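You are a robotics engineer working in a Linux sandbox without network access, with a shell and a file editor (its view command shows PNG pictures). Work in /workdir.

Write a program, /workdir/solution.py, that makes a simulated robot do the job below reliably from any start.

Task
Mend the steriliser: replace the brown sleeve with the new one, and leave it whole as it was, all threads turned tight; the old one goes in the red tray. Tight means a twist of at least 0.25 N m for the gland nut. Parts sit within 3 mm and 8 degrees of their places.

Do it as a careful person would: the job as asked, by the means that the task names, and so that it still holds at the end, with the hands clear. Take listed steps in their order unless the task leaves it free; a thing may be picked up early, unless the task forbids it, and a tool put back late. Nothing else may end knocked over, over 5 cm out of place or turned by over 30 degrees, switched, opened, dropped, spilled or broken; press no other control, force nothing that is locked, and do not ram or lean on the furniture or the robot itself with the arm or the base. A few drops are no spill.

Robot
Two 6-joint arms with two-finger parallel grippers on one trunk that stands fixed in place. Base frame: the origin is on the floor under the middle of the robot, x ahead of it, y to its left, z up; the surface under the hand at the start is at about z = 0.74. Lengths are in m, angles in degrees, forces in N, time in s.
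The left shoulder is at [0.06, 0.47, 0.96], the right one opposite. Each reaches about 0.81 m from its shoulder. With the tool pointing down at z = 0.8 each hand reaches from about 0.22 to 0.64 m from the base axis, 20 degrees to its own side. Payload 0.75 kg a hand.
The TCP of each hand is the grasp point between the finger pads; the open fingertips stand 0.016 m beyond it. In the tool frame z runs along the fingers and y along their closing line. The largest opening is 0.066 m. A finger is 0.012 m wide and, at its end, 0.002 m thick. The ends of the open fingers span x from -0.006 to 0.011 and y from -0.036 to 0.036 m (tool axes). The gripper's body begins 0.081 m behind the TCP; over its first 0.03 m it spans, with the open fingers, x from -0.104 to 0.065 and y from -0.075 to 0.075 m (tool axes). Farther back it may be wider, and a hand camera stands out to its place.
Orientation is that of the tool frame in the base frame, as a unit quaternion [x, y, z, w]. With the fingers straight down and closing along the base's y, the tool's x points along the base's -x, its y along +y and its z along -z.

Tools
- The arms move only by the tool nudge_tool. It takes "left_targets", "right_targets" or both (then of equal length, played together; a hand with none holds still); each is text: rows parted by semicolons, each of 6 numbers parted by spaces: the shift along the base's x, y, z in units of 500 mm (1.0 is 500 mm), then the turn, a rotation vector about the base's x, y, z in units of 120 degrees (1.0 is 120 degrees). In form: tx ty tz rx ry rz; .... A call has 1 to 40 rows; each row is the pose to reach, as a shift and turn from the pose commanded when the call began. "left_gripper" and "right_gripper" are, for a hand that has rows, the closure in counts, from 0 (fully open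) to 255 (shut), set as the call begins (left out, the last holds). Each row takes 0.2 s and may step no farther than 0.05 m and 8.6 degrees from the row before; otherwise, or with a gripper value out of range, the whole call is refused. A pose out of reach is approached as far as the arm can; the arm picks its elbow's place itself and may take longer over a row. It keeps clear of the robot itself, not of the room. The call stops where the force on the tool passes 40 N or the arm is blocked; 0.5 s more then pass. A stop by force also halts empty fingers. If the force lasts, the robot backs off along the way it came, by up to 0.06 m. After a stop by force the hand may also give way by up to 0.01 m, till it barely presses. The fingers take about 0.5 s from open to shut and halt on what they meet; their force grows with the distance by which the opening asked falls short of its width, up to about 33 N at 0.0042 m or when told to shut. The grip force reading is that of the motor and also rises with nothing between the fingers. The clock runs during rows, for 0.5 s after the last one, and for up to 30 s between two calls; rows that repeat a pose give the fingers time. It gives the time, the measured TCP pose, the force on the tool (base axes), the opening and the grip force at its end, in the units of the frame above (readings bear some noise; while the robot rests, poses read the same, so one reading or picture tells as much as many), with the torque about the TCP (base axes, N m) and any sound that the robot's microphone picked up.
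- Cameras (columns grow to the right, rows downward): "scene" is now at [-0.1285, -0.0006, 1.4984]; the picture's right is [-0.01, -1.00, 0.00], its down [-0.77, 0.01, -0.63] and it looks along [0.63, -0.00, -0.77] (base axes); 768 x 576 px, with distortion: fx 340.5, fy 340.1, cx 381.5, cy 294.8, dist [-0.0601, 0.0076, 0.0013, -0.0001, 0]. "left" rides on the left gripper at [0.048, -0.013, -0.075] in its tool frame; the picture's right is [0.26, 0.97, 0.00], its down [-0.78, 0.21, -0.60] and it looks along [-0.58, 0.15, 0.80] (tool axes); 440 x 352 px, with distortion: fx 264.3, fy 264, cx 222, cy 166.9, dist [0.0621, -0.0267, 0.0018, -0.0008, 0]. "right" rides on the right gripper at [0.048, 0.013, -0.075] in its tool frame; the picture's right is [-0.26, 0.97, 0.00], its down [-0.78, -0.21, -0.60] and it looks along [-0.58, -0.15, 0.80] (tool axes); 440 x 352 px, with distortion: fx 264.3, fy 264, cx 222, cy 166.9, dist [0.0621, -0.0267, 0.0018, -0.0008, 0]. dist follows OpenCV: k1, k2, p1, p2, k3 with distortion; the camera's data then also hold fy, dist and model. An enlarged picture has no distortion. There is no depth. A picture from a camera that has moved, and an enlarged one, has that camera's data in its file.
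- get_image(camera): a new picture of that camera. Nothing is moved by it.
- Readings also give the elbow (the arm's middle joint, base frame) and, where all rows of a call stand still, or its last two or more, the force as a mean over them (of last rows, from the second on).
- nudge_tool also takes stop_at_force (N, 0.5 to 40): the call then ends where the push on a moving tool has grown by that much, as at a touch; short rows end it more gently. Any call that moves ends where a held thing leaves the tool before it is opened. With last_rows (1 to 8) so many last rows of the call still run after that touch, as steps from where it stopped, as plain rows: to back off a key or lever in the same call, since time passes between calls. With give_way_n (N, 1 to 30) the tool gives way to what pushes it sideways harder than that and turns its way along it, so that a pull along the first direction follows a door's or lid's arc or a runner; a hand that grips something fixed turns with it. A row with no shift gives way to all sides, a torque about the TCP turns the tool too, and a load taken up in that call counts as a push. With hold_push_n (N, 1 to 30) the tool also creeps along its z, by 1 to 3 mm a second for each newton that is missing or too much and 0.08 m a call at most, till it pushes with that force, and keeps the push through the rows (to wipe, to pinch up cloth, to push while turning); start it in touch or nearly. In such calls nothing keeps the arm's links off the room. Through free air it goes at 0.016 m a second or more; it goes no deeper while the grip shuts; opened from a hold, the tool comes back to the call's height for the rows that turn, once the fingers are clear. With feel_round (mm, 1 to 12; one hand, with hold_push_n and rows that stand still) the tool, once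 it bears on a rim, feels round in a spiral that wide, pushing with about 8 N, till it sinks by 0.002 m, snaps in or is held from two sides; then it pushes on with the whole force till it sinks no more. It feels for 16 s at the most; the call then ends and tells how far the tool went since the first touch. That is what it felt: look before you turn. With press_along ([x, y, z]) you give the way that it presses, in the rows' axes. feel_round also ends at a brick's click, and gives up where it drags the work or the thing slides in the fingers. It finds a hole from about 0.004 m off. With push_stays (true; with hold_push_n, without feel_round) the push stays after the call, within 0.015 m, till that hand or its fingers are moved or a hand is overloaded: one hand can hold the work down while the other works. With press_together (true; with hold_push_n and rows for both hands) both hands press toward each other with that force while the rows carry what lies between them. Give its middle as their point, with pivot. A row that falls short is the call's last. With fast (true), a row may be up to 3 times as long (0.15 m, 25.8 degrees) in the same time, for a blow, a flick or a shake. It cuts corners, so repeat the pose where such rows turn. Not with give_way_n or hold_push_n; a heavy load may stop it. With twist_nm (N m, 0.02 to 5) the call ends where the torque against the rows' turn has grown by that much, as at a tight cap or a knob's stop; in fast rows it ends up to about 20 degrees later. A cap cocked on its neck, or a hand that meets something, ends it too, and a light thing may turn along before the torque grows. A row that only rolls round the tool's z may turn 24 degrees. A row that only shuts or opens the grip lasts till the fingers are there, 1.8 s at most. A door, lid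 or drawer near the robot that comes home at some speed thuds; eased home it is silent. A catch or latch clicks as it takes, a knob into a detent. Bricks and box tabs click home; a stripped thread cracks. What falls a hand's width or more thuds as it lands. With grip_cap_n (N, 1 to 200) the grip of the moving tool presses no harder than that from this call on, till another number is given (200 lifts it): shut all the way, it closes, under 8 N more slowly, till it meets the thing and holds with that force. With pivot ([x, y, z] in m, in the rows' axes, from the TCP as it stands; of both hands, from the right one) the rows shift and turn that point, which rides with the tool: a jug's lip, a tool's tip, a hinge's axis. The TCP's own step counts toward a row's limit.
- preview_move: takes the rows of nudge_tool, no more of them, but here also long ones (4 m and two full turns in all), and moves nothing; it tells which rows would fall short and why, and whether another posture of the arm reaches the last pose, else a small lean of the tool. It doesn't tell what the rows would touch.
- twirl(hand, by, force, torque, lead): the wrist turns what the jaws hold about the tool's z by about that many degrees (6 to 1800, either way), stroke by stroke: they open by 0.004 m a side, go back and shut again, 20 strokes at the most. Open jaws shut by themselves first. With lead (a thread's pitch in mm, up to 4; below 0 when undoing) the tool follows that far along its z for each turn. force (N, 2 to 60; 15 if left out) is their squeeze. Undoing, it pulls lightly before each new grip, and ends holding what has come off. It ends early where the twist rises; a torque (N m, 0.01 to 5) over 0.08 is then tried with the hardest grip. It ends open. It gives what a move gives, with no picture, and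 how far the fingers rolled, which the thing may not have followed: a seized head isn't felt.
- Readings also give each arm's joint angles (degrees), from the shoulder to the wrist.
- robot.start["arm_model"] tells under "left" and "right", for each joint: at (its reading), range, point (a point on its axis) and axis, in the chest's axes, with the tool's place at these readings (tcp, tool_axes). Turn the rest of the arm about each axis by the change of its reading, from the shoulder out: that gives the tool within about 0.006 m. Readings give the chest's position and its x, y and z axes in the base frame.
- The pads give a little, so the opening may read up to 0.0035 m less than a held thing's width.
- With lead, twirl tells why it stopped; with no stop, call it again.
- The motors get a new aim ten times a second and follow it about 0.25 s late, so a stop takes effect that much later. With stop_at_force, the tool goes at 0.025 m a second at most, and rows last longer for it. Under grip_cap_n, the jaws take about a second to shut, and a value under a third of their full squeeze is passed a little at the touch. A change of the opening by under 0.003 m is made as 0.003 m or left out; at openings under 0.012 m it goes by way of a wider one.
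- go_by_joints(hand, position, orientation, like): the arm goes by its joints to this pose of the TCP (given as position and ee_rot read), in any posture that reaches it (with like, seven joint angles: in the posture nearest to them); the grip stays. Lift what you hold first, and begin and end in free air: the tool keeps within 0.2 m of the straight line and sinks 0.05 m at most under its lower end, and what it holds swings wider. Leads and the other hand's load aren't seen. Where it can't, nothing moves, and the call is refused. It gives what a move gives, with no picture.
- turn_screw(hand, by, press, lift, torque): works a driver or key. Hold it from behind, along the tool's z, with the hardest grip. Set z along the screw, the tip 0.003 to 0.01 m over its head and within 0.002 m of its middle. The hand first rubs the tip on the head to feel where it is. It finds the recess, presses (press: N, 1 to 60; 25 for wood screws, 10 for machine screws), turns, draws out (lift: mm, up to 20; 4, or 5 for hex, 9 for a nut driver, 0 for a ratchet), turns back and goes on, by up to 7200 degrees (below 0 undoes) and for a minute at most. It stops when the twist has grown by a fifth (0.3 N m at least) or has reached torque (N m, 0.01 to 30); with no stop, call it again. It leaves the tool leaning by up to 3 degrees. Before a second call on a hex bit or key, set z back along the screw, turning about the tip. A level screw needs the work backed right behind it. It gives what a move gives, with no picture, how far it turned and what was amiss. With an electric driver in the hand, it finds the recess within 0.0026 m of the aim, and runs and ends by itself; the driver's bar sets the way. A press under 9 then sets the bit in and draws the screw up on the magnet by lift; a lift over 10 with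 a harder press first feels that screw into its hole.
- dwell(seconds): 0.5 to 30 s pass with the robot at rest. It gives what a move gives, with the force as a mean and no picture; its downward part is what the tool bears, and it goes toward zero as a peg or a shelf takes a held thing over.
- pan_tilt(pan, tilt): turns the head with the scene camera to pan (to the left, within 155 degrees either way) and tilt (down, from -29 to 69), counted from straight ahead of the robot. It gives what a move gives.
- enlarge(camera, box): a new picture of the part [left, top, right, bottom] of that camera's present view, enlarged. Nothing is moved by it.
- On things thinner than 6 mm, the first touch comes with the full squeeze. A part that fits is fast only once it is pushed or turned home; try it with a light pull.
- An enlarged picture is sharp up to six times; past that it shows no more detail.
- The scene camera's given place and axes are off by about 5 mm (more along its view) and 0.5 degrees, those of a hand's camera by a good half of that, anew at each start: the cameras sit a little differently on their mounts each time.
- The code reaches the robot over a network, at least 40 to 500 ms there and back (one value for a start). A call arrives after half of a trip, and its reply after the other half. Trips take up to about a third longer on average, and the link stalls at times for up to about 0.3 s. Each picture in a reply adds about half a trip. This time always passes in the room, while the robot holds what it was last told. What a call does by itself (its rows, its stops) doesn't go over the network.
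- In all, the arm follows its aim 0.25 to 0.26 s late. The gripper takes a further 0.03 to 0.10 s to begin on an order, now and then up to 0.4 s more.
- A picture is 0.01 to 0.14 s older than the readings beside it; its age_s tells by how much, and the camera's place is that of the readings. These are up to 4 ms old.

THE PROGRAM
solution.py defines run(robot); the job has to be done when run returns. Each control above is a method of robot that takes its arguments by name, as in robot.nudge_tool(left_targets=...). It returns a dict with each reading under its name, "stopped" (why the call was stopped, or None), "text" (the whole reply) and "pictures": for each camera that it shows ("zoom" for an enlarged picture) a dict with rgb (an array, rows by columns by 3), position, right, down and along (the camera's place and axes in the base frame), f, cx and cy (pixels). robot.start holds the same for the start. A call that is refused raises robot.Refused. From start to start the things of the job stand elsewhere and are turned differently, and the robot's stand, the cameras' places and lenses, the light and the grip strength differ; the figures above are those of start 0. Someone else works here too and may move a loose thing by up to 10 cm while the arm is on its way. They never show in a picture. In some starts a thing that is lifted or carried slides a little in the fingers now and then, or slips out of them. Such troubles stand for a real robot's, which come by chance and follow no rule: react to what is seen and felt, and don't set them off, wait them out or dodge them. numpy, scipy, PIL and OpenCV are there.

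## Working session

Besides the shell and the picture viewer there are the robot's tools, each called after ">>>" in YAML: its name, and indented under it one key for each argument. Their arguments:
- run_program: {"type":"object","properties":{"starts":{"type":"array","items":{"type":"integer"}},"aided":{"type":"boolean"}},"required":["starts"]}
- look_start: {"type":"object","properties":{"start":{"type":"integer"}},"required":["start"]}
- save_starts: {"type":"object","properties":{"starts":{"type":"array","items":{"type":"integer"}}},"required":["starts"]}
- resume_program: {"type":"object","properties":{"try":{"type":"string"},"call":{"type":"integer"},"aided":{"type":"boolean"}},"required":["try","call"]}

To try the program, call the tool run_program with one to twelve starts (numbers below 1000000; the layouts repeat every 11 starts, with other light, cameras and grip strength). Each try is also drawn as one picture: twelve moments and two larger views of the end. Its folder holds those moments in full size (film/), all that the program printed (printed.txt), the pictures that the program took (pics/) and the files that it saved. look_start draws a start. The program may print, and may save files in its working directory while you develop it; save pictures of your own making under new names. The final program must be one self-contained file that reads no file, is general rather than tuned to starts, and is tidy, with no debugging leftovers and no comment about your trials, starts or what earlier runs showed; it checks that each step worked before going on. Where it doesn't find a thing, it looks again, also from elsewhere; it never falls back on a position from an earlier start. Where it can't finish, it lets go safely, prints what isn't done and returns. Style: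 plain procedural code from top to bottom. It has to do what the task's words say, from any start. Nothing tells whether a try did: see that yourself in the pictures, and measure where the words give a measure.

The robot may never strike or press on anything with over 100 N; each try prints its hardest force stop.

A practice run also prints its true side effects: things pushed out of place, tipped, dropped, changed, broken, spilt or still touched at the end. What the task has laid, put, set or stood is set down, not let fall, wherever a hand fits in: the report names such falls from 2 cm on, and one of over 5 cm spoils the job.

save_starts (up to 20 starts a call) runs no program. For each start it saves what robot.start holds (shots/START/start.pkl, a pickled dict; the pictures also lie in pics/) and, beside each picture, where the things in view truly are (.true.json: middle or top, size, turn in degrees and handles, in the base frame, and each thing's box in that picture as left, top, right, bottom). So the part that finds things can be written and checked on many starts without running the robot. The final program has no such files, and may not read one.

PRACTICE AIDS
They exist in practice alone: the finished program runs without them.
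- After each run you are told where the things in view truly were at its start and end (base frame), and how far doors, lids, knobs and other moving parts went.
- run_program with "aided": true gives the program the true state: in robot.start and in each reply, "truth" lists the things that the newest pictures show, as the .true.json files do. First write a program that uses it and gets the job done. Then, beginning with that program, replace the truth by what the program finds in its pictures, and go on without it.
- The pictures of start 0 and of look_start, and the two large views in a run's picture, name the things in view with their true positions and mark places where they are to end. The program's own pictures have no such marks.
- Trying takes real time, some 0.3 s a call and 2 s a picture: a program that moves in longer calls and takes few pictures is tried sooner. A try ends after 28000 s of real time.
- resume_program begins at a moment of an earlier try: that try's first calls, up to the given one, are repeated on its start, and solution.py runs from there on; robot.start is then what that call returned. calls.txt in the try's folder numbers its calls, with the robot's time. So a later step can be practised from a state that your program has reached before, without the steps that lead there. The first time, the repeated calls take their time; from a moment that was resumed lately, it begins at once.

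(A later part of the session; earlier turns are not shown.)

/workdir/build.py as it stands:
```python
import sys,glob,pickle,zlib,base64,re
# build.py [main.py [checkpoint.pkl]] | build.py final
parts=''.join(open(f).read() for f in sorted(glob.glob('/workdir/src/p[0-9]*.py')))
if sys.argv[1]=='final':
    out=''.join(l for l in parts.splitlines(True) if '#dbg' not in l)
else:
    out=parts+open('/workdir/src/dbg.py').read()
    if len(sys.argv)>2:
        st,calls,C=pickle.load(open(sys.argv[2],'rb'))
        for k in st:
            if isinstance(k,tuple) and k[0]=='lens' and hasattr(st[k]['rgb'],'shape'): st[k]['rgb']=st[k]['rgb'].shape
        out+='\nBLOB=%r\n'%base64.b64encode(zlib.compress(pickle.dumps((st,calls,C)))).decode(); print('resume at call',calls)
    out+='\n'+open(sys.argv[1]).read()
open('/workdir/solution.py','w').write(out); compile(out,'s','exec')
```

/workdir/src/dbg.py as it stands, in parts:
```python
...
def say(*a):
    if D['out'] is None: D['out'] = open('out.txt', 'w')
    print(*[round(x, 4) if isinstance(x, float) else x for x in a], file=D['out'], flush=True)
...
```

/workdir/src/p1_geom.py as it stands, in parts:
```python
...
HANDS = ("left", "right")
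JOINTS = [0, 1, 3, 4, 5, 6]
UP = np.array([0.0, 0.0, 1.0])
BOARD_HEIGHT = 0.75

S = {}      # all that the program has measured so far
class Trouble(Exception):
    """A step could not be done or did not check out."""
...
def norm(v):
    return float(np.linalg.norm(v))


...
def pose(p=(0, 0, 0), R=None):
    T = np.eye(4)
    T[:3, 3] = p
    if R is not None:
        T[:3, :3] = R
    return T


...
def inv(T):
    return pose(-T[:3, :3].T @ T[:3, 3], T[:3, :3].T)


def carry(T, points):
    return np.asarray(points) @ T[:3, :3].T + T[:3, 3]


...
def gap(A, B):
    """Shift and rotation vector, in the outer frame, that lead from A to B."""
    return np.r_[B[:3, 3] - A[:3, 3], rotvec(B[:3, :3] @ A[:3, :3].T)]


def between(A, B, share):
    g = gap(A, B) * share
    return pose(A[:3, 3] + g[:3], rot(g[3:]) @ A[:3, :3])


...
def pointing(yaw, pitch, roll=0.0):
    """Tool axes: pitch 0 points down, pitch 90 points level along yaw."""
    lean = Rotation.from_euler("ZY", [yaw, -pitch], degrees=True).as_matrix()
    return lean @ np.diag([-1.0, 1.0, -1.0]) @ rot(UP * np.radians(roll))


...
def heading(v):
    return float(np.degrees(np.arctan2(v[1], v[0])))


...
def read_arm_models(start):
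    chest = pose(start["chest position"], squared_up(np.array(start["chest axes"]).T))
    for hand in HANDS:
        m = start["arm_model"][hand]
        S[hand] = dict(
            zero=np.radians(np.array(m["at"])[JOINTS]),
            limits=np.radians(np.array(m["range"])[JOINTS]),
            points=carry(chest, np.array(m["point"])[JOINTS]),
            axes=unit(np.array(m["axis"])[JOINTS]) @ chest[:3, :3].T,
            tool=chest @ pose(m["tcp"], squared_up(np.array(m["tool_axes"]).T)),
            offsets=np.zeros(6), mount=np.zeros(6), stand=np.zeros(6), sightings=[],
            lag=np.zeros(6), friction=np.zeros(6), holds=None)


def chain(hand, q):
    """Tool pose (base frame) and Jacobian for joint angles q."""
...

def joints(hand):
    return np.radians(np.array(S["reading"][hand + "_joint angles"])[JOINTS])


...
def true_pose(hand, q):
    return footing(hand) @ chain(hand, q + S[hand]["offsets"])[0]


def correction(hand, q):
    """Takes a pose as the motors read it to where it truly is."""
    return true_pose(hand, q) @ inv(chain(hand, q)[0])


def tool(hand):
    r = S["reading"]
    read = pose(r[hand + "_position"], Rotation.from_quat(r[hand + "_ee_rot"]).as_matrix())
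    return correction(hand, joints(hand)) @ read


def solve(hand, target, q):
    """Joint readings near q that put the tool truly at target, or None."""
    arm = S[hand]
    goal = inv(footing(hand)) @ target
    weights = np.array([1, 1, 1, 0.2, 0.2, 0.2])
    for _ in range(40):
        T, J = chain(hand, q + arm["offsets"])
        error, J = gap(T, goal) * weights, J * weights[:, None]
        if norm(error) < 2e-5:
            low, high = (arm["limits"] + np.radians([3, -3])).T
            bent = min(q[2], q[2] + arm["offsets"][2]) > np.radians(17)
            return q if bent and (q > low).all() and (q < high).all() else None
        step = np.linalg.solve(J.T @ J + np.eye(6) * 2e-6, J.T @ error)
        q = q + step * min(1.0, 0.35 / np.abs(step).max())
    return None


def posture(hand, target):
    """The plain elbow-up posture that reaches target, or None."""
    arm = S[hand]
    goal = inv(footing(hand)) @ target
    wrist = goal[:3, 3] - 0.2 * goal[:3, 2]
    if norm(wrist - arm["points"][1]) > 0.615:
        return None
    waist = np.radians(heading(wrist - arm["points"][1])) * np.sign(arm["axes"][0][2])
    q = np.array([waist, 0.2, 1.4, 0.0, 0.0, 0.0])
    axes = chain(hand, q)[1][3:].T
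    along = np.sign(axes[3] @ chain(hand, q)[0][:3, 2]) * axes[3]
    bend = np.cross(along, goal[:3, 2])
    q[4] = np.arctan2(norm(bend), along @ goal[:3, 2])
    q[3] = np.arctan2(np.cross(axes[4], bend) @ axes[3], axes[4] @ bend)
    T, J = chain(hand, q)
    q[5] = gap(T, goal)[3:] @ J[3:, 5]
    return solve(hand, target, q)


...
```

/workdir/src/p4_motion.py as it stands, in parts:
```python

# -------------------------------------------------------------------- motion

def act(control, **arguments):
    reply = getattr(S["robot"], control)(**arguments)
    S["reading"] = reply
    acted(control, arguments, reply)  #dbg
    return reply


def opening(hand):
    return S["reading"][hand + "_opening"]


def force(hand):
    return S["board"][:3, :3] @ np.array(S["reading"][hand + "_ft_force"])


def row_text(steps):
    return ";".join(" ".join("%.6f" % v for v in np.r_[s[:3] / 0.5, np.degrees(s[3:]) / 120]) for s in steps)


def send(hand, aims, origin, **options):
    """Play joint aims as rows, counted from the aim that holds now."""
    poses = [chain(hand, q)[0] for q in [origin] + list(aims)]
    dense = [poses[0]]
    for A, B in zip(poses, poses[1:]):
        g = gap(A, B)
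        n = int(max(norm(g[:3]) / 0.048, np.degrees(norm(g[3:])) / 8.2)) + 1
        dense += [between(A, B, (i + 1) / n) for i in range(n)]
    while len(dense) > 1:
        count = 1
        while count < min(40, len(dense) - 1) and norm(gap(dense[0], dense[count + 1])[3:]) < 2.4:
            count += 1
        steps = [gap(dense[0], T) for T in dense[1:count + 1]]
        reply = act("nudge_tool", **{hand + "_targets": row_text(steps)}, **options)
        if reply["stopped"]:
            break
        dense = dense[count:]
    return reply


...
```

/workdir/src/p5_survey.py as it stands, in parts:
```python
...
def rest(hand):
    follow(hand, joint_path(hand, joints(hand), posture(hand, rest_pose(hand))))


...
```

>>> run_program:
  starts: [2,3]

```text
start 2: the program ran to its end; ended at 146 s after 46 calls; force stops 0; side effects: none; picture: runs/012_start2/film.png
truly, at the start (base frame, m): new sleeve middle [0.538, 0.267, 0.823], turned 131.0 degrees; gland nut middle [0.436, 0.16, 0.9], turned -90.0 degrees; lamp cover middle [0.436, 0.16, 0.921], turned -90.0 degrees; scrap top [0.406, -0.035, 0.754], turned -90.0 degrees; lamp chamber middle [0.436, 0.16, 0.822], turned -90.0 degrees; red tray middle [0.406, -0.035, 0.765], turned -90.0 degrees; beige work board middle [0.391, 0.16, 0.775], turned -90.0 degrees; blue water sample middle [0.396, -0.195, 0.754], turned -178.0 degrees; steriliser leaflet middle [0.706, 0.232, 0.873], turned -88.0 degrees; brown sample box left front ear middle [0.309, -0.282, 0.741], turned to -0.0 degrees (shut 90.0, open 0.0); brown sample box left side middle [0.399, -0.282, 0.741], turned to 0.0 degrees (shut 90.0, open 0.0); brown sample box left back ear middle [0.487, -0.282, 0.741], turned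 to 0.0 degrees (shut 90.0, open 0.0)
truly, at the end (base frame, m): new sleeve middle [0.538, 0.267, 0.823], turned 131.0 degrees; gland nut middle [0.436, 0.16, 0.9], turned -90.0 degrees; lamp cover middle [0.436, 0.16, 0.92], turned -93.0 degrees; scrap top [0.406, -0.035, 0.754], turned -90.0 degrees; lamp chamber middle [0.436, 0.16, 0.822], turned -90.0 degrees; beige work board middle [0.391, 0.16, 0.775], turned -90.0 degrees; red tray middle [0.406, -0.035, 0.765], turned -90.0 degrees; steriliser leaflet middle [0.706, 0.232, 0.873], turned -88.0 degrees; blue water sample middle [0.396, -0.195, 0.754], turned -178.0 degrees; brown sample box left front ear middle [0.309, -0.282, 0.741], turned to -0.0 degrees (shut 90.0, open 0.0); brown sample box left side middle [0.399, -0.282, 0.741], turned to 0.0 degrees (shut 90.0, open 0.0); brown sample box left back ear middle [0.487, -0.282, 0.741], turned to 0.0 degrees (shut 90.0, open 0.0)
truly, parts that move: brown sample box left front ear turns from 90 (shut) to 0 (open) degrees: -0 at the start, -0 to -0 on the way, -0 at the end; brown sample box left side turns from 90 (shut) to 0 (open) degrees: 0 at the start, 0 to 0 on the way, 0 at the end; brown sample box left back ear turns from 90 (shut) to 0 (open) degrees: 0 at the start, 0 to 0 on the way, 0 at the end

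start 3: the program ran to its end; ended at 133 s after 46 calls; force stops 0; side effects: none; picture: runs/012_start3/film.png
truly, at the start (base frame, m): new sleeve middle [0.406, 0.173, 0.823], turned 124.0 degrees; gland nut middle [0.436, 0.06, 0.9], turned -90.0 degrees; lamp cover middle [0.436, 0.06, 0.921], turned -90.0 degrees; scrap top [0.406, -0.135, 0.754], turned -90.0 degrees; lamp chamber middle [0.436, 0.06, 0.822], turned -90.0 degrees; red tray middle [0.406, -0.135, 0.765], turned -90.0 degrees; beige work board middle [0.391, 0.06, 0.775], turned -90.0 degrees; blue water sample middle [0.396, -0.295, 0.754], turned -178.0 degrees
truly, at the end (base frame, m): new sleeve middle [0.406, 0.173, 0.823], turned 124.0 degrees; gland nut middle [0.436, 0.06, 0.9], turned -90.0 degrees; lamp cover middle [0.436, 0.06, 0.921], turned -90.0 degrees; scrap top [0.406, -0.135, 0.754], turned -90.0 degrees; lamp chamber middle [0.436, 0.06, 0.822], turned -90.0 degrees; beige work board middle [0.391, 0.06, 0.775], turned -90.0 degrees; steriliser leaflet middle [0.701, 0.051, 0.873], turned -95.0 degrees; red tray middle [0.406, -0.135, 0.765], turned -90.0 degrees; blue water sample middle [0.396, -0.295, 0.754], turned -178.0 degrees
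```

```bash
cd /workdir; ls runs; for r in $(ls -d runs/* | tail -2); do ls -l --time-style=full-iso $r | head -8; cat $r/out.txt | cut -c1-230; done
```

```text
002_start1
003_start0
005_start0
005_start1
006_start2
007_start2
008_start2
009_start2
010_start2
011_start2
012_start2
012_start3
total 1168
-rw-r--r-- 1 agent agent     965 1970-01-01 00:00:00.000000000 +0000 calls.txt
drwxr-xr-x 2 agent agent    4096 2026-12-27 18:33:08.997229010 +0000 film
-rw-r--r-- 1 agent agent 1125343 1970-01-01 00:00:00.000000000 +0000 film.png
-rw-r--r-- 1 agent agent   10652 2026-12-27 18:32:54.661228486 +0000 log.pkl
-rw-r--r-- 1 agent agent    7283 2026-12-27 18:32:54.657228486 +0000 out.txt
drwxr-xr-x 2 agent agent    4096 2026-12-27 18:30:04.969975419 +0000 pics
-rw-r--r-- 1 agent agent       0 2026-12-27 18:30:04.924494782 +0000 printed.txt
start t0.0 stretch [0. 0. 0. 0. 0. 0.] mm [0. 0. 0.] tau [-0.07 -0.05  0.23 -0.06  0.2   0.  ] model [-0.12  0.11 -0.04  0.13  0.05  0.03]
degauss t6.0 stretch [ 0.  -0.4 -0.1 -0.1 -0.1  0.1] mm [0.14 0.32 3.11] tau [ 0.25  0.09 -0.41  0.07 -0.35 -0.02] model [ 0.03 -0.08  0.27 -0.04  0.03  0.02]
posture [42.79  2.67 98.27  0.   79.09 -0.06]
arrive t9.7 stretch [ 0.29 -0.23  0.17 -0.4  -0.41 -0.16] mm [ 0.03 -0.68  0.55] tau [-0.14 -0.41 -1.3  -0.05 -0.56  0.02] model [ 0.03  0.12  0.55 -0.03  0.01 -0.03]
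degauss 2 t15.9 stretch [ 0.39 -0.03 -0.43 -0.5  -0.01  0.14] mm [ 0.89 -1.88  2.34] tau [-0.07  0.19  0.11 -0.08 -0.12 -0.01] model [ 0.19 -0.38  0.64 -0.06 -0.01 -0.11]
side t17.6 stretch [ 0.39 -0.83 -0.95 -0.1   0.29  0.44] mm [ 0.01 -2.97 10.26] tau [-0.11  0.9   0.86 -0.1  -0.04 -0.02] model [ 0.25 -0.06  0.12  0.03  0.05  0.07]
back t19.1 stretch [-0.21  0.97 -0.13 -0.3  -0.11 -0.36] mm [ 2.85  0.61 -5.59] tau [ 0.12 -0.64 -0.76  0.11 -0.07  0.02] model [ 0.05 -0.09  0.11 -0.02  0.02  0.14]
degauss 1 t23.4 stretch [ 0.39  0.37 -0.43 -0.5  -0.21  0.44] mm [ 1.61 -2.53 -0.21] tau [-0.14  0.11  1.05 -0.05  0.53  0.01] model [ 0.01 -0.23  0.49  0.14 -0.01 -0.17]
side t25.0 stretch [ 0.29  0.67  0.19 -0.7  -0.51  0.14] mm [ 1.16 -0.32 -5.31] tau [ 0.01 -0.54 -0.65  0.04 -0.05  0.01] model [ 0.17 -0.22  0.44  0.01 -0.07 -0.06]
back t26.6 stretch [ 0.39 -0.93 -0.83 -0.4   0.09  0.54] mm [ 1.36 -2.77 10.11] tau [ 0.01  0.87  0.63 -0.03 -0.12 -0.01] model [ 0.06  0.13  0.21 -0.03 -0.08 -0.06]
degauss 1 t30.8 stretch [ 0.29 -0.13 -0.53 -0.3   0.19  0.44] mm [ 0.64 -1.7   3.5 ] tau [0.16 0.42 0.6  0.15 0.1  0.03] model [-0.06 -0.1   0.3   0.01  0.04 -0.04]
back t34.0 stretch [ 0.09  0.87 -0.03 -0.5  -0.41  0.24] mm [ 2.39 -0.65 -5.46] tau [-0.07 -0.65 -0.83  0.   -0.1   0.04] model [-0.11 -0.25  0.34 -0.07  0.03  0.04]
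degauss short t38.6 stretch [ 0.29  0.17 -0.43 -0.6  -0.21  0.44] mm [ 2.17 -1.71  1.06] tau [0.07 0.08 0.08 0.01 0.05 0.03] model [ 0.57 -0.11  0.26 -0.09 -0.04 -0.09]
back t41.8 stretch [ 0.19 -0.93 -0.63 -0.4  -0.11  0.34] mm [ 2.06 -1.68  9.09] tau [-0.07  0.85  0.76 -0.01 -0.07 -0.  ] model [ 0.26  0.42 -0.21  0.01  0.03 -0.06]
degauss short t46.4 stretch [ 0.29 -0.03 -0.23 -0.6  -0.11  0.64] mm [ 1.15 -0.78  1.31] tau [0.17 0.33 0.53 0.05 0.09 0.02] model [ 0.45  0.42  0.01 -0.03  0.04  0.07]
posture [42.64 33.89 55.33  0.   90.82 -0.06]
arrive t49.7 stretch [ 0.04  0.79 -1.67 -0.6   0.62  0.04] mm [ 4.02 -1.37  1.6 ] tau [ 0.16  1.03  2.1   0.08  1.32 -0.04] model [ 0.42  0.53  0.11  0.   -0.   -0.06]
degauss 2 t55.9 stretch [ 0.14 -0.31 -1.27 -0.5   0.52  0.14] mm [ 2.19 -1.38  9.38] tau [-0.16  0.58  1.42 -0.09  0.95  0.01] model [ 0.29  0.12  0.18 -0.04 -0.01  0.08]
side t57.6 stretch [ 0.24 -1.91 -0.79 -0.4   0.42  0.14] mm [-0.8  -0.32 21.28] tau [-0.06  1.46  0.89 -0.05 -0.   -0.  ] model [-0.02  0.21  0.32 -0.   -0.01  0.04]
back t59.1 stretch [ 0.14  0.69 -0.67 -0.6   0.32  0.04] mm [ 1.61 -0.38 -2.73] tau [-0.14 -0.95 -0.96 -0.04 -0.3   0.02] model [ 0.21 -0.38  0.07 -0.01 -0.01 -0.01]
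degauss 1 t63.3 stretch [ 0.14  0.29 -0.97 -0.5   0.62 -0.06] mm [ 1.26 -0.53  2.44] tau [0.43 0.05 0.31 0.16 0.25 0.02] model [-0.03  0.27  0.24  0.02  0.1  -0.01]
side t65.0 stretch [-0.06  0.99 -1.55 -0.4   0.82 -0.36] mm [ 3.41 -0.47 -0.92] tau [ 0.11 -0.77 -0.49  0.07 -0.1   0.03] model [-0.23 -0.43  0.08  0.02 -0.04 -0.07]
back t66.6 stretch [ 0.14 -1.21 -2.17 -0.1   1.12  0.04] mm [ 2.07 -3.16 22.13] tau [-0.06  1.25  0.84 -0.07  0.02 -0.03] model [-0.03 -0.36  0.14 -0.06 -0.06  0.09]
degauss 1 t70.9 stretch [ 0.34 -0.61 -0.47 -0.5   0.02  0.04] mm [ 0.12 -1.93  7.91] tau [ 0.29  1.4   1.84  0.06  0.9  -0.04] model [ 0.13 -0.33  0.51 -0.04 -0.01 -0.11]
back t74.1 stretch [ 0.14  0.29  0.13 -0.4   0.02  0.14] mm [-0.21  0.35 -3.33] tau [-0.07 -1.11 -1.1  -0.01 -0.36  0.  ] model [-0.11 -0.46 -0.22 -0.03  0.05 -0.06]
degauss short t78.8 stretch [ 0.14 -0.41 -0.77 -0.2   0.42  0.14] mm [ 0.42 -1.17  7.69] tau [ 0.12 -0.67 -1.48  0.03 -0.96  0.  ] model [-0.08 -0.38  0.39 -0.12 -0.05 -0.06]
back t82.0 stretch [ 0.14 -1.71 -0.27 -0.4  -0.18  0.24] mm [ 0.98 -0.75 16.76] tau [-0.22  1.07  0.45 -0.11 -0.08  0.02] model [-0.01  0.55 -0.14  0.06 -0.    0.03]
degauss short t86.7 stretch [ 0.14 -0.71 -0.97 -0.3   0.42  0.24] mm [ 1.13 -1.36 11.42] tau [-0.03  0.22 -0.05  0.01 -0.16 -0.02] model [ 0.04  0.04  0.22  0.08  0.07 -0.07]
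posture [42.76 11.68 85.7   0.01 42.67 -0.07]
arrive t90.2 stretch [ 0.26 -1.42 -0.5  -0.79  0.27  0.63] mm [-1.17  0.22 16.67] tau [-0.08  0.09 -1.52 -0.02 -0.96  0.  ] model [0.13 0.02 0.17 0.02 0.07 0.03]
degauss 2 t96.4 stretch [ 0.16 -0.62 -0.6  -0.69  0.07  0.63] mm [ 0.77 -0.59 10.23] tau [ 0.33  0.04  0.48  0.05  0.26 -0.03] model [ 0.47  0.01  0.74 -0.04 -0.03  0.1 ]
side t98.1 stretch [ 0.16 -1.42 -0.82 -0.89  0.27  0.73] mm [-0.37  1.18 18.98] tau [ 0.13  1.24  0.81  0.02  0.28 -0.01] model [ 0.14  0.24 -0.53  0.08  0.02  0.1 ]
back t99.7 stretch [ 0.06  0.48 -0.5  -1.19  0.47  0.83] mm [ 2.37  0.8  -1.86] tau [ 0.15 -0.95 -1.08  0.05 -0.36  0.01] model [ 0.07 -0.1   0.25  0.   -0.07 -0.04]
degauss 1 t103.9 stretch [ 0.26 -0.22 -0.5  -0.79  0.27  0.93] mm [ 0.05 -0.9   5.25] tau [-0.04 -0.74 -0.87 -0.04 -0.28 -0.05] model [ 0.45  0.29  0.56 -0.04  0.01  0.  ]
side t105.5 stretch [-0.04  0.38  0.12 -0.89 -0.23  0.53] mm [ 2.06  1.4  -3.92] tau [ 0.07 -1.04 -1.04  0.05 -0.31  0.02] model [ 0.43  0.11  0.62 -0.03 -0.06  0.02]
back t107.1 stretch [ 0.26 -1.62 -0.5  -0.69 -0.13  0.73] mm [-0.7  -0.52 19.43] tau [-0.    1.36  1.07 -0.01  0.23 -0.01] model [ 0.2  -0.22  0.24 -0.11 -0.07 -0.04]
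degauss 1 t111.3 stretch [ 0.26 -0.82 -0.3  -1.09 -0.03  0.93] mm [-0.02  0.13 10.13] tau [ 0.01  0.51  0.26 -0.05 -0.08 -0.06] model [-0.31  0.13 -0.47  0.03  0.1  -0.02]
back t114.5 stretch [ 0.16  0.38 -0.2  -1.09  0.17  0.83] mm [ 1.31  0.19 -2.46] tau [ 0.03 -0.98 -0.98  0.06 -0.29  0.04] model [ 0.31  0.29  0.34 -0.06 -0.06  0.05]
degauss short t119.2 stretch [ 0.26 -0.32 -0.4  -0.79  0.27  0.93] mm [-0.31 -0.57  5.46] tau [-0.12 -0.51 -0.35  0.01 -0.09  0.02] model [ 0.19  0.13 -0.03  0.09 -0.05 -0.06]
back t122.5 stretch [ 0.16 -1.92 -0.6  -0.59  0.07  0.73] mm [-0.62  0.37 22.59] tau [-0.17  1.29  1.12 -0.06  0.3  -0.01] model [-0.12 -0.03  0.6  -0.06  0.02 -0.09]
degauss short t127.1 stretch [ 0.26 -1.02 -0.3  -0.89  0.37  0.93] mm [-1.35  0.69 11.16] tau [ 0.17 -0.37 -0.6   0.02 -0.34 -0.01] model [-0.05 -0.01  0.27 -0.02  0.    0.04]
e: [0.0, -0.02, -0.03]
right_opening: 0.0659
right_grip_force: 0.0
right_joint angles: [62.0, 27.4, 0.0, 51.1, -0.1, 102.4, 61.8]
right_elbow: [0.1501, -0.3009, 1.1991]
chest position: [-0.0, -0.0001, 0.9598]
chest axes: [[1.0, 0.0, 0.0], [0.0, 1.0, 0.0], [0.0, 0.0, 1.0]]
head pan, tilt: [9.1, 54.2]
gbj t128.4 stretch [ 0.  -0.2  0.   0.  -0.2  0. ] mm [ 0.21 -0.18  2.34] tau [ 0.24 -0.6  -0.64  0.04 -0.25 -0.01] model [ 0.06 -0.19  0.21 -0.05  0.01  0.08]
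degauss 2 t134.6 stretch [-0.1 -1.2 -0.4  0.1 -0.2 -0.1] mm [ 0.86  0.2  14.8 ] tau [ 0.04  0.07  0.26  0.02  0.16 -0.  ] model [ 0.01  0.19  0.36 -0.08 -0.09 -0.07]
dwell t145.7 stretch [-0.1 -1.1 -0.3  0.1 -0.2 -0.1] mm [ 0.67  0.37 13.12] tau [ 0.08  0.12  0.2   0.02  0.1  -0.01] model [ 0.22  0.26 -0.01  0.12  0.03  0.07]
total 1124
-rw-r--r-- 1 agent agent     962 1970-01-01 00:00:00.000000000 +0000 calls.txt
drwxr-xr-x 2 agent agent    4096 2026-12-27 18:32:57.409228587 +0000 film
-rw-r--r-- 1 agent agent 1078824 1970-01-01 00:00:00.000000000 +0000 film.png
-rw-r--r-- 1 agent agent   10652 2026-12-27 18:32:43.351815259 +0000 log.pkl
-rw-r--r-- 1 agent agent    7280 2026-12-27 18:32:43.349228073 +0000 out.txt
drwxr-xr-x 2 agent agent    4096 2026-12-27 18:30:04.968967829 +0000 pics
-rw-r--r-- 1 agent agent       0 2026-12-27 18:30:04.949116710 +0000 printed.txt
start t0.0 stretch [0. 0. 0. 0. 0. 0.] mm [0. 0. 0.] tau [ 0.07  0.03 -0.08  0.04 -0.08 -0.  ] model [-0.17  0.18 -0.09 -0.03  0.07  0.06]
degauss t6.1 stretch [-0.1 -0.2  0.1  0.1  0.  -0.1] mm [-0.2   0.73  0.82] tau [-0.15  0.02  0.21 -0.11  0.04 -0.01] model [-0.37  0.11  0.03 -0.06  0.08 -0.06]
posture [42.77  2.68 98.32  0.   79.05 -0.07]
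arrive t9.2 stretch [ 0.17 -1.22  0.22 -0.6  -0.45  0.23] mm [0.5  0.84 6.65] tau [ 0.06  0.02 -1.51  0.08 -0.93  0.03] model [-0.2   0.24 -0.15  0.04  0.03 -0.08]
degauss 2 t15.2 stretch [ 0.37 -0.12  0.02 -0.8  -0.25  0.53] mm [ 0.75 -0.2   0.61] tau [ 0.28  0.17 -0.19  0.1  -0.24 -0.  ] model [ 0.25  0.7  -0.39  0.06  0.07 -0.01]
side t16.5 stretch [ 0.57 -1.12 -0.6  -0.7  -0.05  0.83] mm [ 0.21 -1.91 10.25] tau [-0.08  0.9   0.39 -0.14 -0.22 -0.05] model [ 0.02  0.11  0.1  -0.04 -0.07  0.05]
back t17.9 stretch [ 0.37  0.98 -0.08 -1.1  -0.45  0.53] mm [ 2.89 -0.76 -5.93] tau [ 0.04 -0.5  -0.51  0.1   0.08  0.  ] model [-0.01 -0.06 -0.23 -0.   -0.08 -0.05]
degauss 1 t21.8 stretch [ 0.37  0.28  0.12 -0.9  -0.65  0.63] mm [ 1.89 -0.78 -2.48] tau [0.22 0.41 1.32 0.13 0.56 0.02] model [-0.21  0.02 -0.58  0.06  0.01 -0.03]
side t23.1 stretch [ 0.27  0.78  0.54 -1.1  -0.85  0.33] mm [ 1.83  1.06 -7.78] tau [ 0.06 -0.56 -0.48  0.1   0.06  0.02] model [-0.15  0.35 -0.43 -0.01  0.03 -0.08]
back t24.5 stretch [ 0.37 -1.22 -0.38 -0.6  -0.15  0.63] mm [ 0.89 -1.26  9.69] tau [-0.02  0.78  0.25 -0.09 -0.41 -0.03] model [ 0.39  0.14 -0.51  0.03 -0.02  0.01]
degauss 1 t28.4 stretch [ 0.37 -0.62  0.02 -0.9  -0.45  0.53] mm [ 1.25 -0.2   3.8 ] tau [ 0.17  0.08 -0.53  0.1  -0.28 -0.01] model [-0.15  0.1  -0.2   0.02  0.08 -0.03]
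back t31.1 stretch [ 0.57  0.78  0.22 -1.2  -0.45  0.83] mm [ 1.16 -0.45 -6.21] tau [ 0.1  -0.6  -0.6   0.06  0.06  0.  ] model [ 0.06  0.15 -0.01 -0.08  0.02  0.03]
degauss short t35.5 stretch [ 0.47  0.08 -0.38 -0.8  -0.25  0.63] mm [ 1.75 -1.98  1.37] tau [ 0.12  0.52  1.29  0.02  0.49 -0.01] model [-0.05  0.02 -0.43  0.08 -0.02 -0.12]
back t38.1 stretch [ 0.67 -1.42 -0.48 -0.6  -0.05  0.83] mm [-0.4  -2.68 11.48] tau [-0.13  0.83  0.41 -0.09 -0.33  0.03] model [-0.    0.22  0.18 -0.05 -0.07  0.02]
degauss short t42.5 stretch [ 0.37 -0.42 -0.08 -0.8  -0.35  0.63] mm [ 1.19 -0.61  3.03] tau [0.11 0.48 0.57 0.11 0.15 0.01] model [ 0.09  0.39  0.23 -0.04 -0.03  0.09]
posture [42.63 33.89 55.38  0.   90.78 -0.06]
arrive t45.5 stretch [ 0.13  0.49 -0.72 -0.8   0.08  0.54] mm [ 2.84 -0.39 -0.68] tau [ 0.17  0.68  1.75  0.08  1.2  -0.03] model [ 0.34  0.41 -0.07 -0.02 -0.07  0.1 ]
degauss 2 t51.5 stretch [ 0.23 -0.31 -0.32 -0.8  -0.12  0.24] mm [ 1.54 -0.41  4.42] tau [-0.13  0.8   1.79 -0.02  1.22 -0.04] model [ 0.34  0.08  0.32 -0.01 -0.07 -0.05]
side t52.9 stretch [ 0.33 -2.01 -0.44 -0.5   0.18  0.24] mm [-1.37 -0.37 20.35] tau [-0.07  1.18  0.5  -0.06 -0.26 -0.  ] model [ 0.2   0.38 -0.02  0.02  0.08  0.06]
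back t54.2 stretch [ 0.13  0.09  0.78 -0.8  -0.52  0.14] mm [ 0.51  1.74 -4.93] tau [ 0.1  -0.67 -0.54  0.12 -0.05  0.02] model [-0.08  0.04 -0.03  0.08  0.01 -0.03]
degauss 1 t58.1 stretch [ 0.33 -0.11 -0.22 -1.   -0.02  0.44] mm [ 0.93 -0.13  2.09] tau [ 0.17 -0.67 -0.89  0.14 -0.39  0.  ] model [ 0.23  0.37 -0.3   0.05  0.11  0.06]
side t59.5 stretch [ 0.33  0.59 -0.3  -1.    0.18  0.34] mm [ 0.66  0.13 -3.74] tau [ 0.01 -0.79 -0.54  0.04  0.03 -0.01] model [-0.08  0.15  0.06  0.14  0.01 -0.05]
back t60.8 stretch [ 0.43 -2.01 -0.72 -0.5   0.18  0.44] mm [-0.25 -2.63 21.8 ] tau [-0.08  1.14  0.48 -0.07 -0.27  0.  ] model [ 0.05  0.06  0.01  0.   -0.04 -0.06]
degauss 1 t64.7 stretch [ 0.43 -1.21  0.18 -0.8  -0.52  0.44] mm [-0.09 -1.36  9.91] tau [-0.02  0.79  1.07  0.02  0.49 -0.02] model [-0.09 -0.07  0.01 -0.04  0.   -0.04]
back t67.4 stretch [ 0.23  0.39  0.18 -1.   -0.52  0.24] mm [ 1.95  0.15 -4.5 ] tau [ 0.18 -0.77 -0.64  0.1  -0.1  -0.02] model [-0.04 -0.05  0.3   0.   -0.09 -0.03]
degauss short t71.7 stretch [ 0.23 -0.41 -0.52 -0.6   0.18  0.34] mm [ 0.79 -0.68  6.38] tau [ 0.26  0.95  1.48  0.15  0.79 -0.  ] model [-0.21  0.12  0.08 -0.01  0.13 -0.06]
back t74.3 stretch [ 0.33 -1.71 -1.12 -0.4   0.48  0.44] mm [ 0.43 -2.51 21.19] tau [-0.19  1.2   0.65 -0.09 -0.13  0.03] model [ 0.13  0.29 -0.41  0.02  0.07  0.04]
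degauss short t78.7 stretch [ 0.33 -1.11 -0.32 -0.8   0.08  0.44] mm [ 0.29 -0.49 11.63] tau [-0.2   0.26 -0.08 -0.1  -0.32  0.03] model [ 0.09  0.1  -0.16  0.06  0.04 -0.06]
posture [42.75 11.68 85.74  0.03 42.63 -0.08]
arrive t81.9 stretch [ 0.45 -1.82 -0.16 -1.57 -0.17  1.22] mm [-1.5   0.68 18.79] tau [-0.19  0.26 -1.4  -0.02 -0.93  0.01] model [ 0.5   0.28  0.39  0.01 -0.06 -0.  ]
degauss 2 t87.8 stretch [ 0.45 -0.92 -0.16 -1.27 -0.37  1.32] mm [-0.69 -1.   10.66] tau [-0.22 -0.01 -0.59 -0.03 -0.4   0.01] model [-0.09 -0.01 -0.23  0.   -0.04 -0.1 ]
side t89.2 stretch [ 0.45 -1.82 -0.38 -1.07 -0.47  1.12] mm [-2.   -0.27 21.02] tau [-0.13  1.37  0.77 -0.07  0.03 -0.03] model [ 0.2   0.11  0.3  -0.12 -0.04  0.02]
back t90.5 stretch [ 0.15  0.58 -0.06 -1.57 -0.17  1.12] mm [ 2.75  0.66 -4.78] tau [ 0.09 -0.79 -0.72  0.08 -0.28  0.03] model [ 0.25  0.56 -0.57  0.05  0.03  0.13]
degauss 1 t94.5 stretch [ 0.45 -0.02 -0.06 -1.87 -0.27  1.82] mm [ 0.78 -0.43  1.12] tau [ 0.2  -0.26 -0.29  0.12  0.    0.04] model [-0.02  0.27  0.12 -0.02  0.    0.03]
side t95.8 stretch [ 0.25  0.48  0.06 -1.77 -0.07  1.62] mm [ 1.51  1.   -4.89] tau [ 0.36 -0.85 -0.67  0.15 -0.12  0.03] model [-0.    0.2  -0.25  0.05 -0.02 -0.06]
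back t97.1 stretch [ 0.35 -1.72 -0.46 -1.27 -0.17  1.52] mm [-0.44  0.04 20.04] tau [-0.16  1.39  0.97 -0.04  0.17 -0.  ] model [ 0.06  0.03  0.64 -0.07 -0.12  0.01]
degauss 1 t101.0 stretch [ 0.35 -1.12 -0.46 -1.67 -0.47  1.72] mm [ 1.38 -0.31 14.95] tau [-0.19  0.98  1.24 -0.07  0.46 -0.01] model [ 0.28  0.19 -0.24  0.04  0.04  0.  ]
back t103.7 stretch [ 0.25  0.58 -0.06 -1.77 -0.27  1.52] mm [ 2.62  0.14 -4.57] tau [ 0.19 -0.9  -0.8   0.13 -0.18  0.05] model [-0.08  0.44 -0.06  0.08  0.02 -0.04]
degauss short t108.1 stretch [ 0.25 -0.32 -0.56 -1.27 -0.17  1.02] mm [ 1.84 -0.76  7.48] tau [0.68 0.59 0.97 0.19 0.38 0.02] model [ 0.54  0.44 -0.12  0.04  0.   -0.02]
back t110.8 stretch [ 0.45 -1.72 -0.76 -1.07 -0.17  1.12] mm [-0.59 -1.75 22.23] tau [-0.05  1.23  0.73 -0.05  0.06 -0.03] model [-0.19 -0.05 -0.16 -0.06 -0.02 -0.1 ]
degauss short t115.1 stretch [ 0.35 -0.82 -0.56 -1.17 -0.07  1.02] mm [ 0.32 -0.98 12.01] tau [ 0.01 -0.12 -0.12  0.04  0.    0.04] model [ 0.32  0.32 -0.29 -0.   -0.07 -0.03]
e: [-0.02, 0.01, -0.02]
right_opening: 0.0659
right_grip_force: 0.2
right_joint angles: [61.6, 23.8, 0.0, 56.8, -0.2, 100.1, 61.4]
right_elbow: [0.144, -0.316, 1.21]
chest position: [-0.0001, -0.0001, 0.9601]
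chest axes: [[1.0, 0.0, 0.0], [0.0, 1.0, 0.0], [0.0, 0.0, 1.0]]
head pan, tilt: [7.6, 49.0]
gbj t116.0 stretch [ 0.  -0.2  0.   0.   0.   0. ] mm [-0.2   0.18  1.9 ] tau [ 0.3  -0.87 -0.63  0.07 -0.22  0.01] model [ 0.12  0.3   0.11  0.05 -0.02  0.02]
degauss 2 t122.0 stretch [ 0.  -1.  -0.7 -0.1 -0.1  0. ] mm [ 1.34 -0.89 14.79] tau [ 0.01  0.48  0.67 -0.03  0.31  0.01] model [0.46 0.42 0.1  0.07 0.04 0.05]
dwell t132.7 stretch [ 0.1 -1.  -0.4 -0.1 -0.2  0. ] mm [ 0.08 -1.02 12.83] tau [0.04 0.36 0.53 0.   0.23 0.02] model [-0.2  -0.2  -0.36 -0.02  0.01  0.01]
```

```bash
cd /workdir; cp -r src src_old1; python3 - <<'EOF'
import re
s=open('src/p1_geom.py').read()
s=s.replace('''            lag=np.zeros(6), friction=np.zeros(6), holds=None)
''','''            slack=np.radians([[-0.2, -0.9, -0.5, -0.25, -0.25, -0.2], [0.2, 0.9, 0.5, 0.25, 0.25, 0.2]]),
            holds=None)
    take_reading(start)
    for hand in HANDS:
        S[hand]["aim"] = joints(hand)
''')
s=s.replace('''def joints(hand):
    return np.radians(np.array(S["reading"][hand + "_joint angles"])[JOINTS])
''','''def take_reading(reply):
    """Note a reply; the joint angles are sharpened by the finer reading of the tool."""
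    S["reading"] = reply
    for hand in HANDS:
        q = np.radians(np.array(reply[hand + "_joint angles"])[JOINTS])
        read = pose(reply[hand + "_position"], Rotation.from_quat(reply[hand + "_ee_rot"]).as_matrix())
        T, J = chain(hand, q)
        J, error = J * LEVER[:, None], gap(T, read) * LEVER
        S[hand].update(q=q + np.linalg.solve(J.T @ J + np.eye(6) * 3e-4, J.T @ error), read=read)


def joints(hand):
    return S[hand]["q"]
''')
s=s.replace('''def correction(hand, q):
    """Takes a pose as the motors read it to where it truly is."""
    return true_pose(hand, q) @ inv(chain(hand, q)[0])


def tool(hand):
    r = S["reading"]
    read = pose(r[hand + "_position"], Rotation.from_quat(r[hand + "_ee_rot"]).as_matrix())
    return correction(hand, joints(hand)) @ read
''','''def tool(hand):
    return true_pose(hand, joints(hand))
''')
s=s.replace('''    weights = np.array([1, 1, 1, 0.2, 0.2, 0.2])
''','').replace('* weights, J * weights[:, None]','* LEVER, J * LEVER[:, None]')
s=s.replace('BOARD_HEIGHT = 0.75\n','LEVER = np.array([1, 1, 1, 0.15, 0.15, 0.15])     # weighs turns against shifts\nBOARD_HEIGHT = 0.75\n')
s=s.replace('''    q[4] = np.arctan2(norm(bend), along @ goal[:3, 2])
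    q[3] = np.arctan2(np.cross(axes[4], bend) @ axes[3], axes[4] @ bend)
''','''    way = 1.0 if axes[4] @ bend > 0 else -1.0
    q[4] = way * np.arctan2(norm(bend), along @ goal[:3, 2])
    q[3] = np.arctan2(way * np.cross(axes[4], bend) @ axes[3], way * axes[4] @ bend)
''')
open('src/p1_geom.py','w').write(s)
open('src/p4_motion.py','w').write('''

# -------------------------------------------------------------------- motion
# The joints stick until their aim leads them by some slack. The program keeps
# count of each arm's aim and learns the slack from where the arm comes to rest.

def act(control, **arguments):
    reply = getattr(S["robot"], control)(**arguments)
    take_reading(reply)
    acted(control, arguments, reply)  #dbg
    return reply


def opening(hand):
    return S["reading"][hand + "_opening"]


def force(hand):
    return S["board"][:3, :3] @ np.array(S["reading"][hand + "_ft_force"])


def row_text(steps):
    return ";".join(" ".join("%.6f" % v for v in np.r_[s[:3] / 0.5, np.degrees(s[3:]) / 120]) for s in steps)


def anchor(hand, q=None):
    """Go by the joints to posture q, or stay; the aim is known again afterwards."""
    arm = S[hand]
    arm["aim"] = (joints(hand) if q is None else q) + arm["slack"].mean(0)
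    T = chain(hand, arm["aim"])[0]
    return act("go_by_joints", hand=hand, position=T[:3, 3].tolist(),
               orientation=Rotation.from_matrix(T[:3, :3]).as_quat().tolist(),
               like=np.insert(np.degrees(arm["aim"]), 2, 0).tolist())


def send(hand, aims, **options):
    """Play joint aims as rows."""
    arm = S[hand]
    aims = [arm["aim"]] + list(aims)
    dense = [chain(hand, aims[0])[0]]
    for a, b in zip(aims, aims[1:]):
        g = gap(dense[-1], chain(hand, b)[0])
        only_rolls = np.abs(b - a)[:5].max() < 1e-9
        n = int(max(norm(g[:3]) / 0.045, np.degrees(norm(g[3:])) / (23 if only_rolls else 8))) + 1
        dense += [chain(hand, a + (b - a) * (i + 1) / n)[0] for i in range(n)]
    arm["aim"] = aims[-1]
    while len(dense) > 1:
        count = 1
        while count < min(40, len(dense) - 1) and norm(gap(dense[0], dense[count + 1])[3:]) < 2.75:
            count += 1
        steps = [gap(dense[0], T) for T in dense[1:count + 1]]
        reply = act("nudge_tool", **{hand + "_targets": row_text(steps)}, **options)
        if reply["stopped"] or "out of reach" in reply["text"]:
            anchor(hand)
            break
        dense = dense[count:]
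    return reply


def follow(hand, path, free=True, relax=True, **options):
    """Follow joint postures, leading each joint by its slack, which is learnt in free air."""
    arm = S[hand]
    low, high = arm["slack"]
    lead, aims = np.clip(arm["aim"] - path[0], low, high), []
    for before, q in zip(path, path[1:]):
        lead = np.clip(lead + (q - before) * (high - low) / np.radians(0.06), low, high)
        if not aims:
            aims.append(path[0] + lead)
        aims.append(q + lead)
    if np.abs(path[-1] - path[-2]).max() > np.radians(1.5):
        aims[-1:] = [aims[-1] - share * (path[-1] - path[-2]) for share in (0.35, 0.1, 0)]
    reply = send(hand, aims + [aims[-1]] * 2 + [path[-1] + (low + high) / 2] * relax, **options)
    if free and not reply["stopped"]:
        miss = np.clip(path[-1] - joints(hand), -0.02, 0.02)
        ends = np.array([lead <= low, lead >= high])
        if np.abs(path[-1] - path[0]).max() > np.radians(12):
            ends[:] = ends.any(0)
        slack = arm["slack"] + miss * ends
        half = np.clip((slack[1] - slack[0]) / 2, np.radians(0.04), np.radians(1.8))
        arm["slack"] = slack.mean(0) + np.outer([-1, 1], half)
    return reply


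def straight_path(hand, start, target, step):
    """Postures that take the tool from posture start straight to target, or None."""
    here = true_pose(hand, start)
    g = gap(here, target)
    n = int(max(norm(g[:3]) / step, np.degrees(norm(g[3:])) / (step * 200))) + 1
    path = [start]
    for i in range(n):
        path.append(solve(hand, between(here, target, (i + 1) / n), path[-1]))
        if path[-1] is None:
            return None
    return path


def glide(hand, target, step=0.02, **options):
    """Move the tool along a straight line, by step metres a row."""
    path = straight_path(hand, joints(hand), target, step)
    if path is None:
        raise Trouble("the %s arm cannot reach a pose that it needs" % hand)
    return follow(hand, path, **options)


def settle(hand, target, point=(0, 0, 0), within=0.0007, tries=4):
    """Correct what is left, till the given point of the tool is in its place."""
    for _ in range(tries):
        here = tool(hand)
        miss = carry(target, point) - carry(here, point)
        say("settle", hand, miss * 1000, gap(here, target)[3:] * 57.3, np.degrees(S[hand]["slack"]).round(2).tolist())  #dbg
        if norm(miss * (1, 1, 0.5)) < within and norm(gap(here, target)[3:]) < np.radians(0.8):
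            break
        glide(hand, target)


def joint_path(hand, start, end):
    g = gap(true_pose(hand, start), true_pose(hand, end))
    n = int(max(norm(g[:3]) / 0.03, np.degrees(np.abs(end - start).max()) / 6)) + 1
    return [start + (end - start) * i / n for i in range(n + 1)]


def fingers(hand, width, squeeze=200):
    """Open the fingers to this width; a width of 0 shuts them with that squeeze."""
    counts = int(np.clip(255 * (1 - width / 0.066), 0, 255))
    rows = row_text([np.zeros(6)] * (7 if width == 0 else 3))
    return act("nudge_tool", **{hand + "_targets": rows, hand + "_gripper": counts}, grip_cap_n=squeeze)
''')
EOF
cat > dev/m7.py <<'EOF'
def run(robot):
    S.clear(); S.update(robot=robot, whole=True, head=np.eye(4), board=pose((0, 0, -BOARD_HEIGHT)))
    read_arm_models(robot.start); h='left'; A=S[h]
    global acted
    acted=lambda *a:None
    rng=np.random.default_rng(1)
    for p,pitch in (((.40,.15,1.0),0),((.46,.10,1.08),40),((.46,.05,1.1),80)):
        T=S['board']@pose(p,pointing(heading(np.array(p)-(.06,.47,0)),pitch)); q=posture(h,T)
        point=T[:3,:3].T@(0,0,-0.14 if pitch else -0.01)
        say('posture',np.degrees(q))
        follow(h,joint_path(h,joints(h),q)); settle(h,T,point,0.0004,5)
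        for i in range(4):
            say('--', S['reading']['time'])
            P=pose(rng.normal(size=3)*.002+(0,0,-.025*(i%2)))@T
            glide(h,P); settle(h,P,point,0.0004,5)
EOF
python3 build.py dev/m7.py
```

```text
(no output)
```

>>> run_program:
  starts: [0,8]
  aided: true

```text
start 0: the program ran to its end; ended at 159 s after 86 calls; force stops 0; side effects: none; picture: runs/013_start0/film.png
truly, at the start (base frame, m): new sleeve middle [0.421, 0.11, 0.823], turned -56.0 degrees; gland nut middle [0.436, -0.04, 0.9], turned -90.0 degrees; lamp cover middle [0.436, -0.04, 0.921], turned -90.0 degrees; scrap top [0.406, -0.235, 0.754], turned -90.0 degrees; lamp chamber middle [0.436, -0.04, 0.822], turned -90.0 degrees; red tray middle [0.406, -0.235, 0.765], turned -90.0 degrees; beige work board middle [0.391, -0.04, 0.775], turned -90.0 degrees; blue water sample middle [0.396, -0.395, 0.754], turned -178.0 degrees; steriliser leaflet middle [0.696, -0.099, 0.873], turned -86.0 degrees
truly, at the end (base frame, m): new sleeve middle [0.421, 0.11, 0.823], turned -56.0 degrees; gland nut middle [0.436, -0.04, 0.9], turned -90.0 degrees; lamp cover middle [0.436, -0.04, 0.921], turned -90.0 degrees; scrap top [0.406, -0.235, 0.754], turned -90.0 degrees; lamp chamber middle [0.436, -0.04, 0.822], turned -90.0 degrees; red tray middle [0.406, -0.235, 0.765], turned -90.0 degrees; beige work board middle [0.391, -0.04, 0.775], turned -90.0 degrees; steriliser leaflet middle [0.696, -0.099, 0.873], turned -86.0 degrees; blue water sample middle [0.396, -0.395, 0.754], turned -178.0 degrees

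start 8: the program ran to its end; ended at 146 s after 75 calls; force stops 0; side effects: none; picture: runs/013_start8/film.png
truly, at the start (base frame, m): new sleeve middle [0.453, 0.202, 0.823], turned -141.0 degrees; gland nut middle [0.436, -0.04, 0.9], turned -90.0 degrees; lamp cover middle [0.436, -0.04, 0.921], turned -90.0 degrees; scrap top [0.406, -0.235, 0.754], turned -90.0 degrees; lamp chamber middle [0.436, -0.04, 0.822], turned -90.0 degrees; red tray middle [0.406, -0.235, 0.765], turned -90.0 degrees; beige work board middle [0.391, -0.04, 0.775], turned -90.0 degrees; blue water sample middle [0.396, -0.395, 0.754], turned -178.0 degrees; brown sample box left front ear middle [0.309, -0.482, 0.741], turned to -0.0 degrees (shut 90.0, open 0.0)
truly, at the end (base frame, m): new sleeve middle [0.453, 0.202, 0.823], turned -141.0 degrees; gland nut middle [0.436, -0.04, 0.9], turned -90.0 degrees; lamp cover middle [0.436, -0.04, 0.921], turned -90.0 degrees; scrap top [0.406, -0.235, 0.754], turned -90.0 degrees; lamp chamber middle [0.436, -0.04, 0.822], turned -90.0 degrees; red tray middle [0.406, -0.235, 0.765], turned -90.0 degrees; beige work board middle [0.391, -0.04, 0.775], turned -90.0 degrees; steriliser leaflet middle [0.699, -0.022, 0.873], turned -84.0 degrees; blue water sample middle [0.396, -0.395, 0.754], turned -178.0 degrees; brown sample box left front ear middle [0.309, -0.482, 0.741], turned to -0.0 degrees (shut 90.0, open 0.0)
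truly, parts that move: brown sample box left front ear turns from 90 (shut) to 0 (open) degrees: -0 at the start, -0 to -0 on the way, -0 at the end
```

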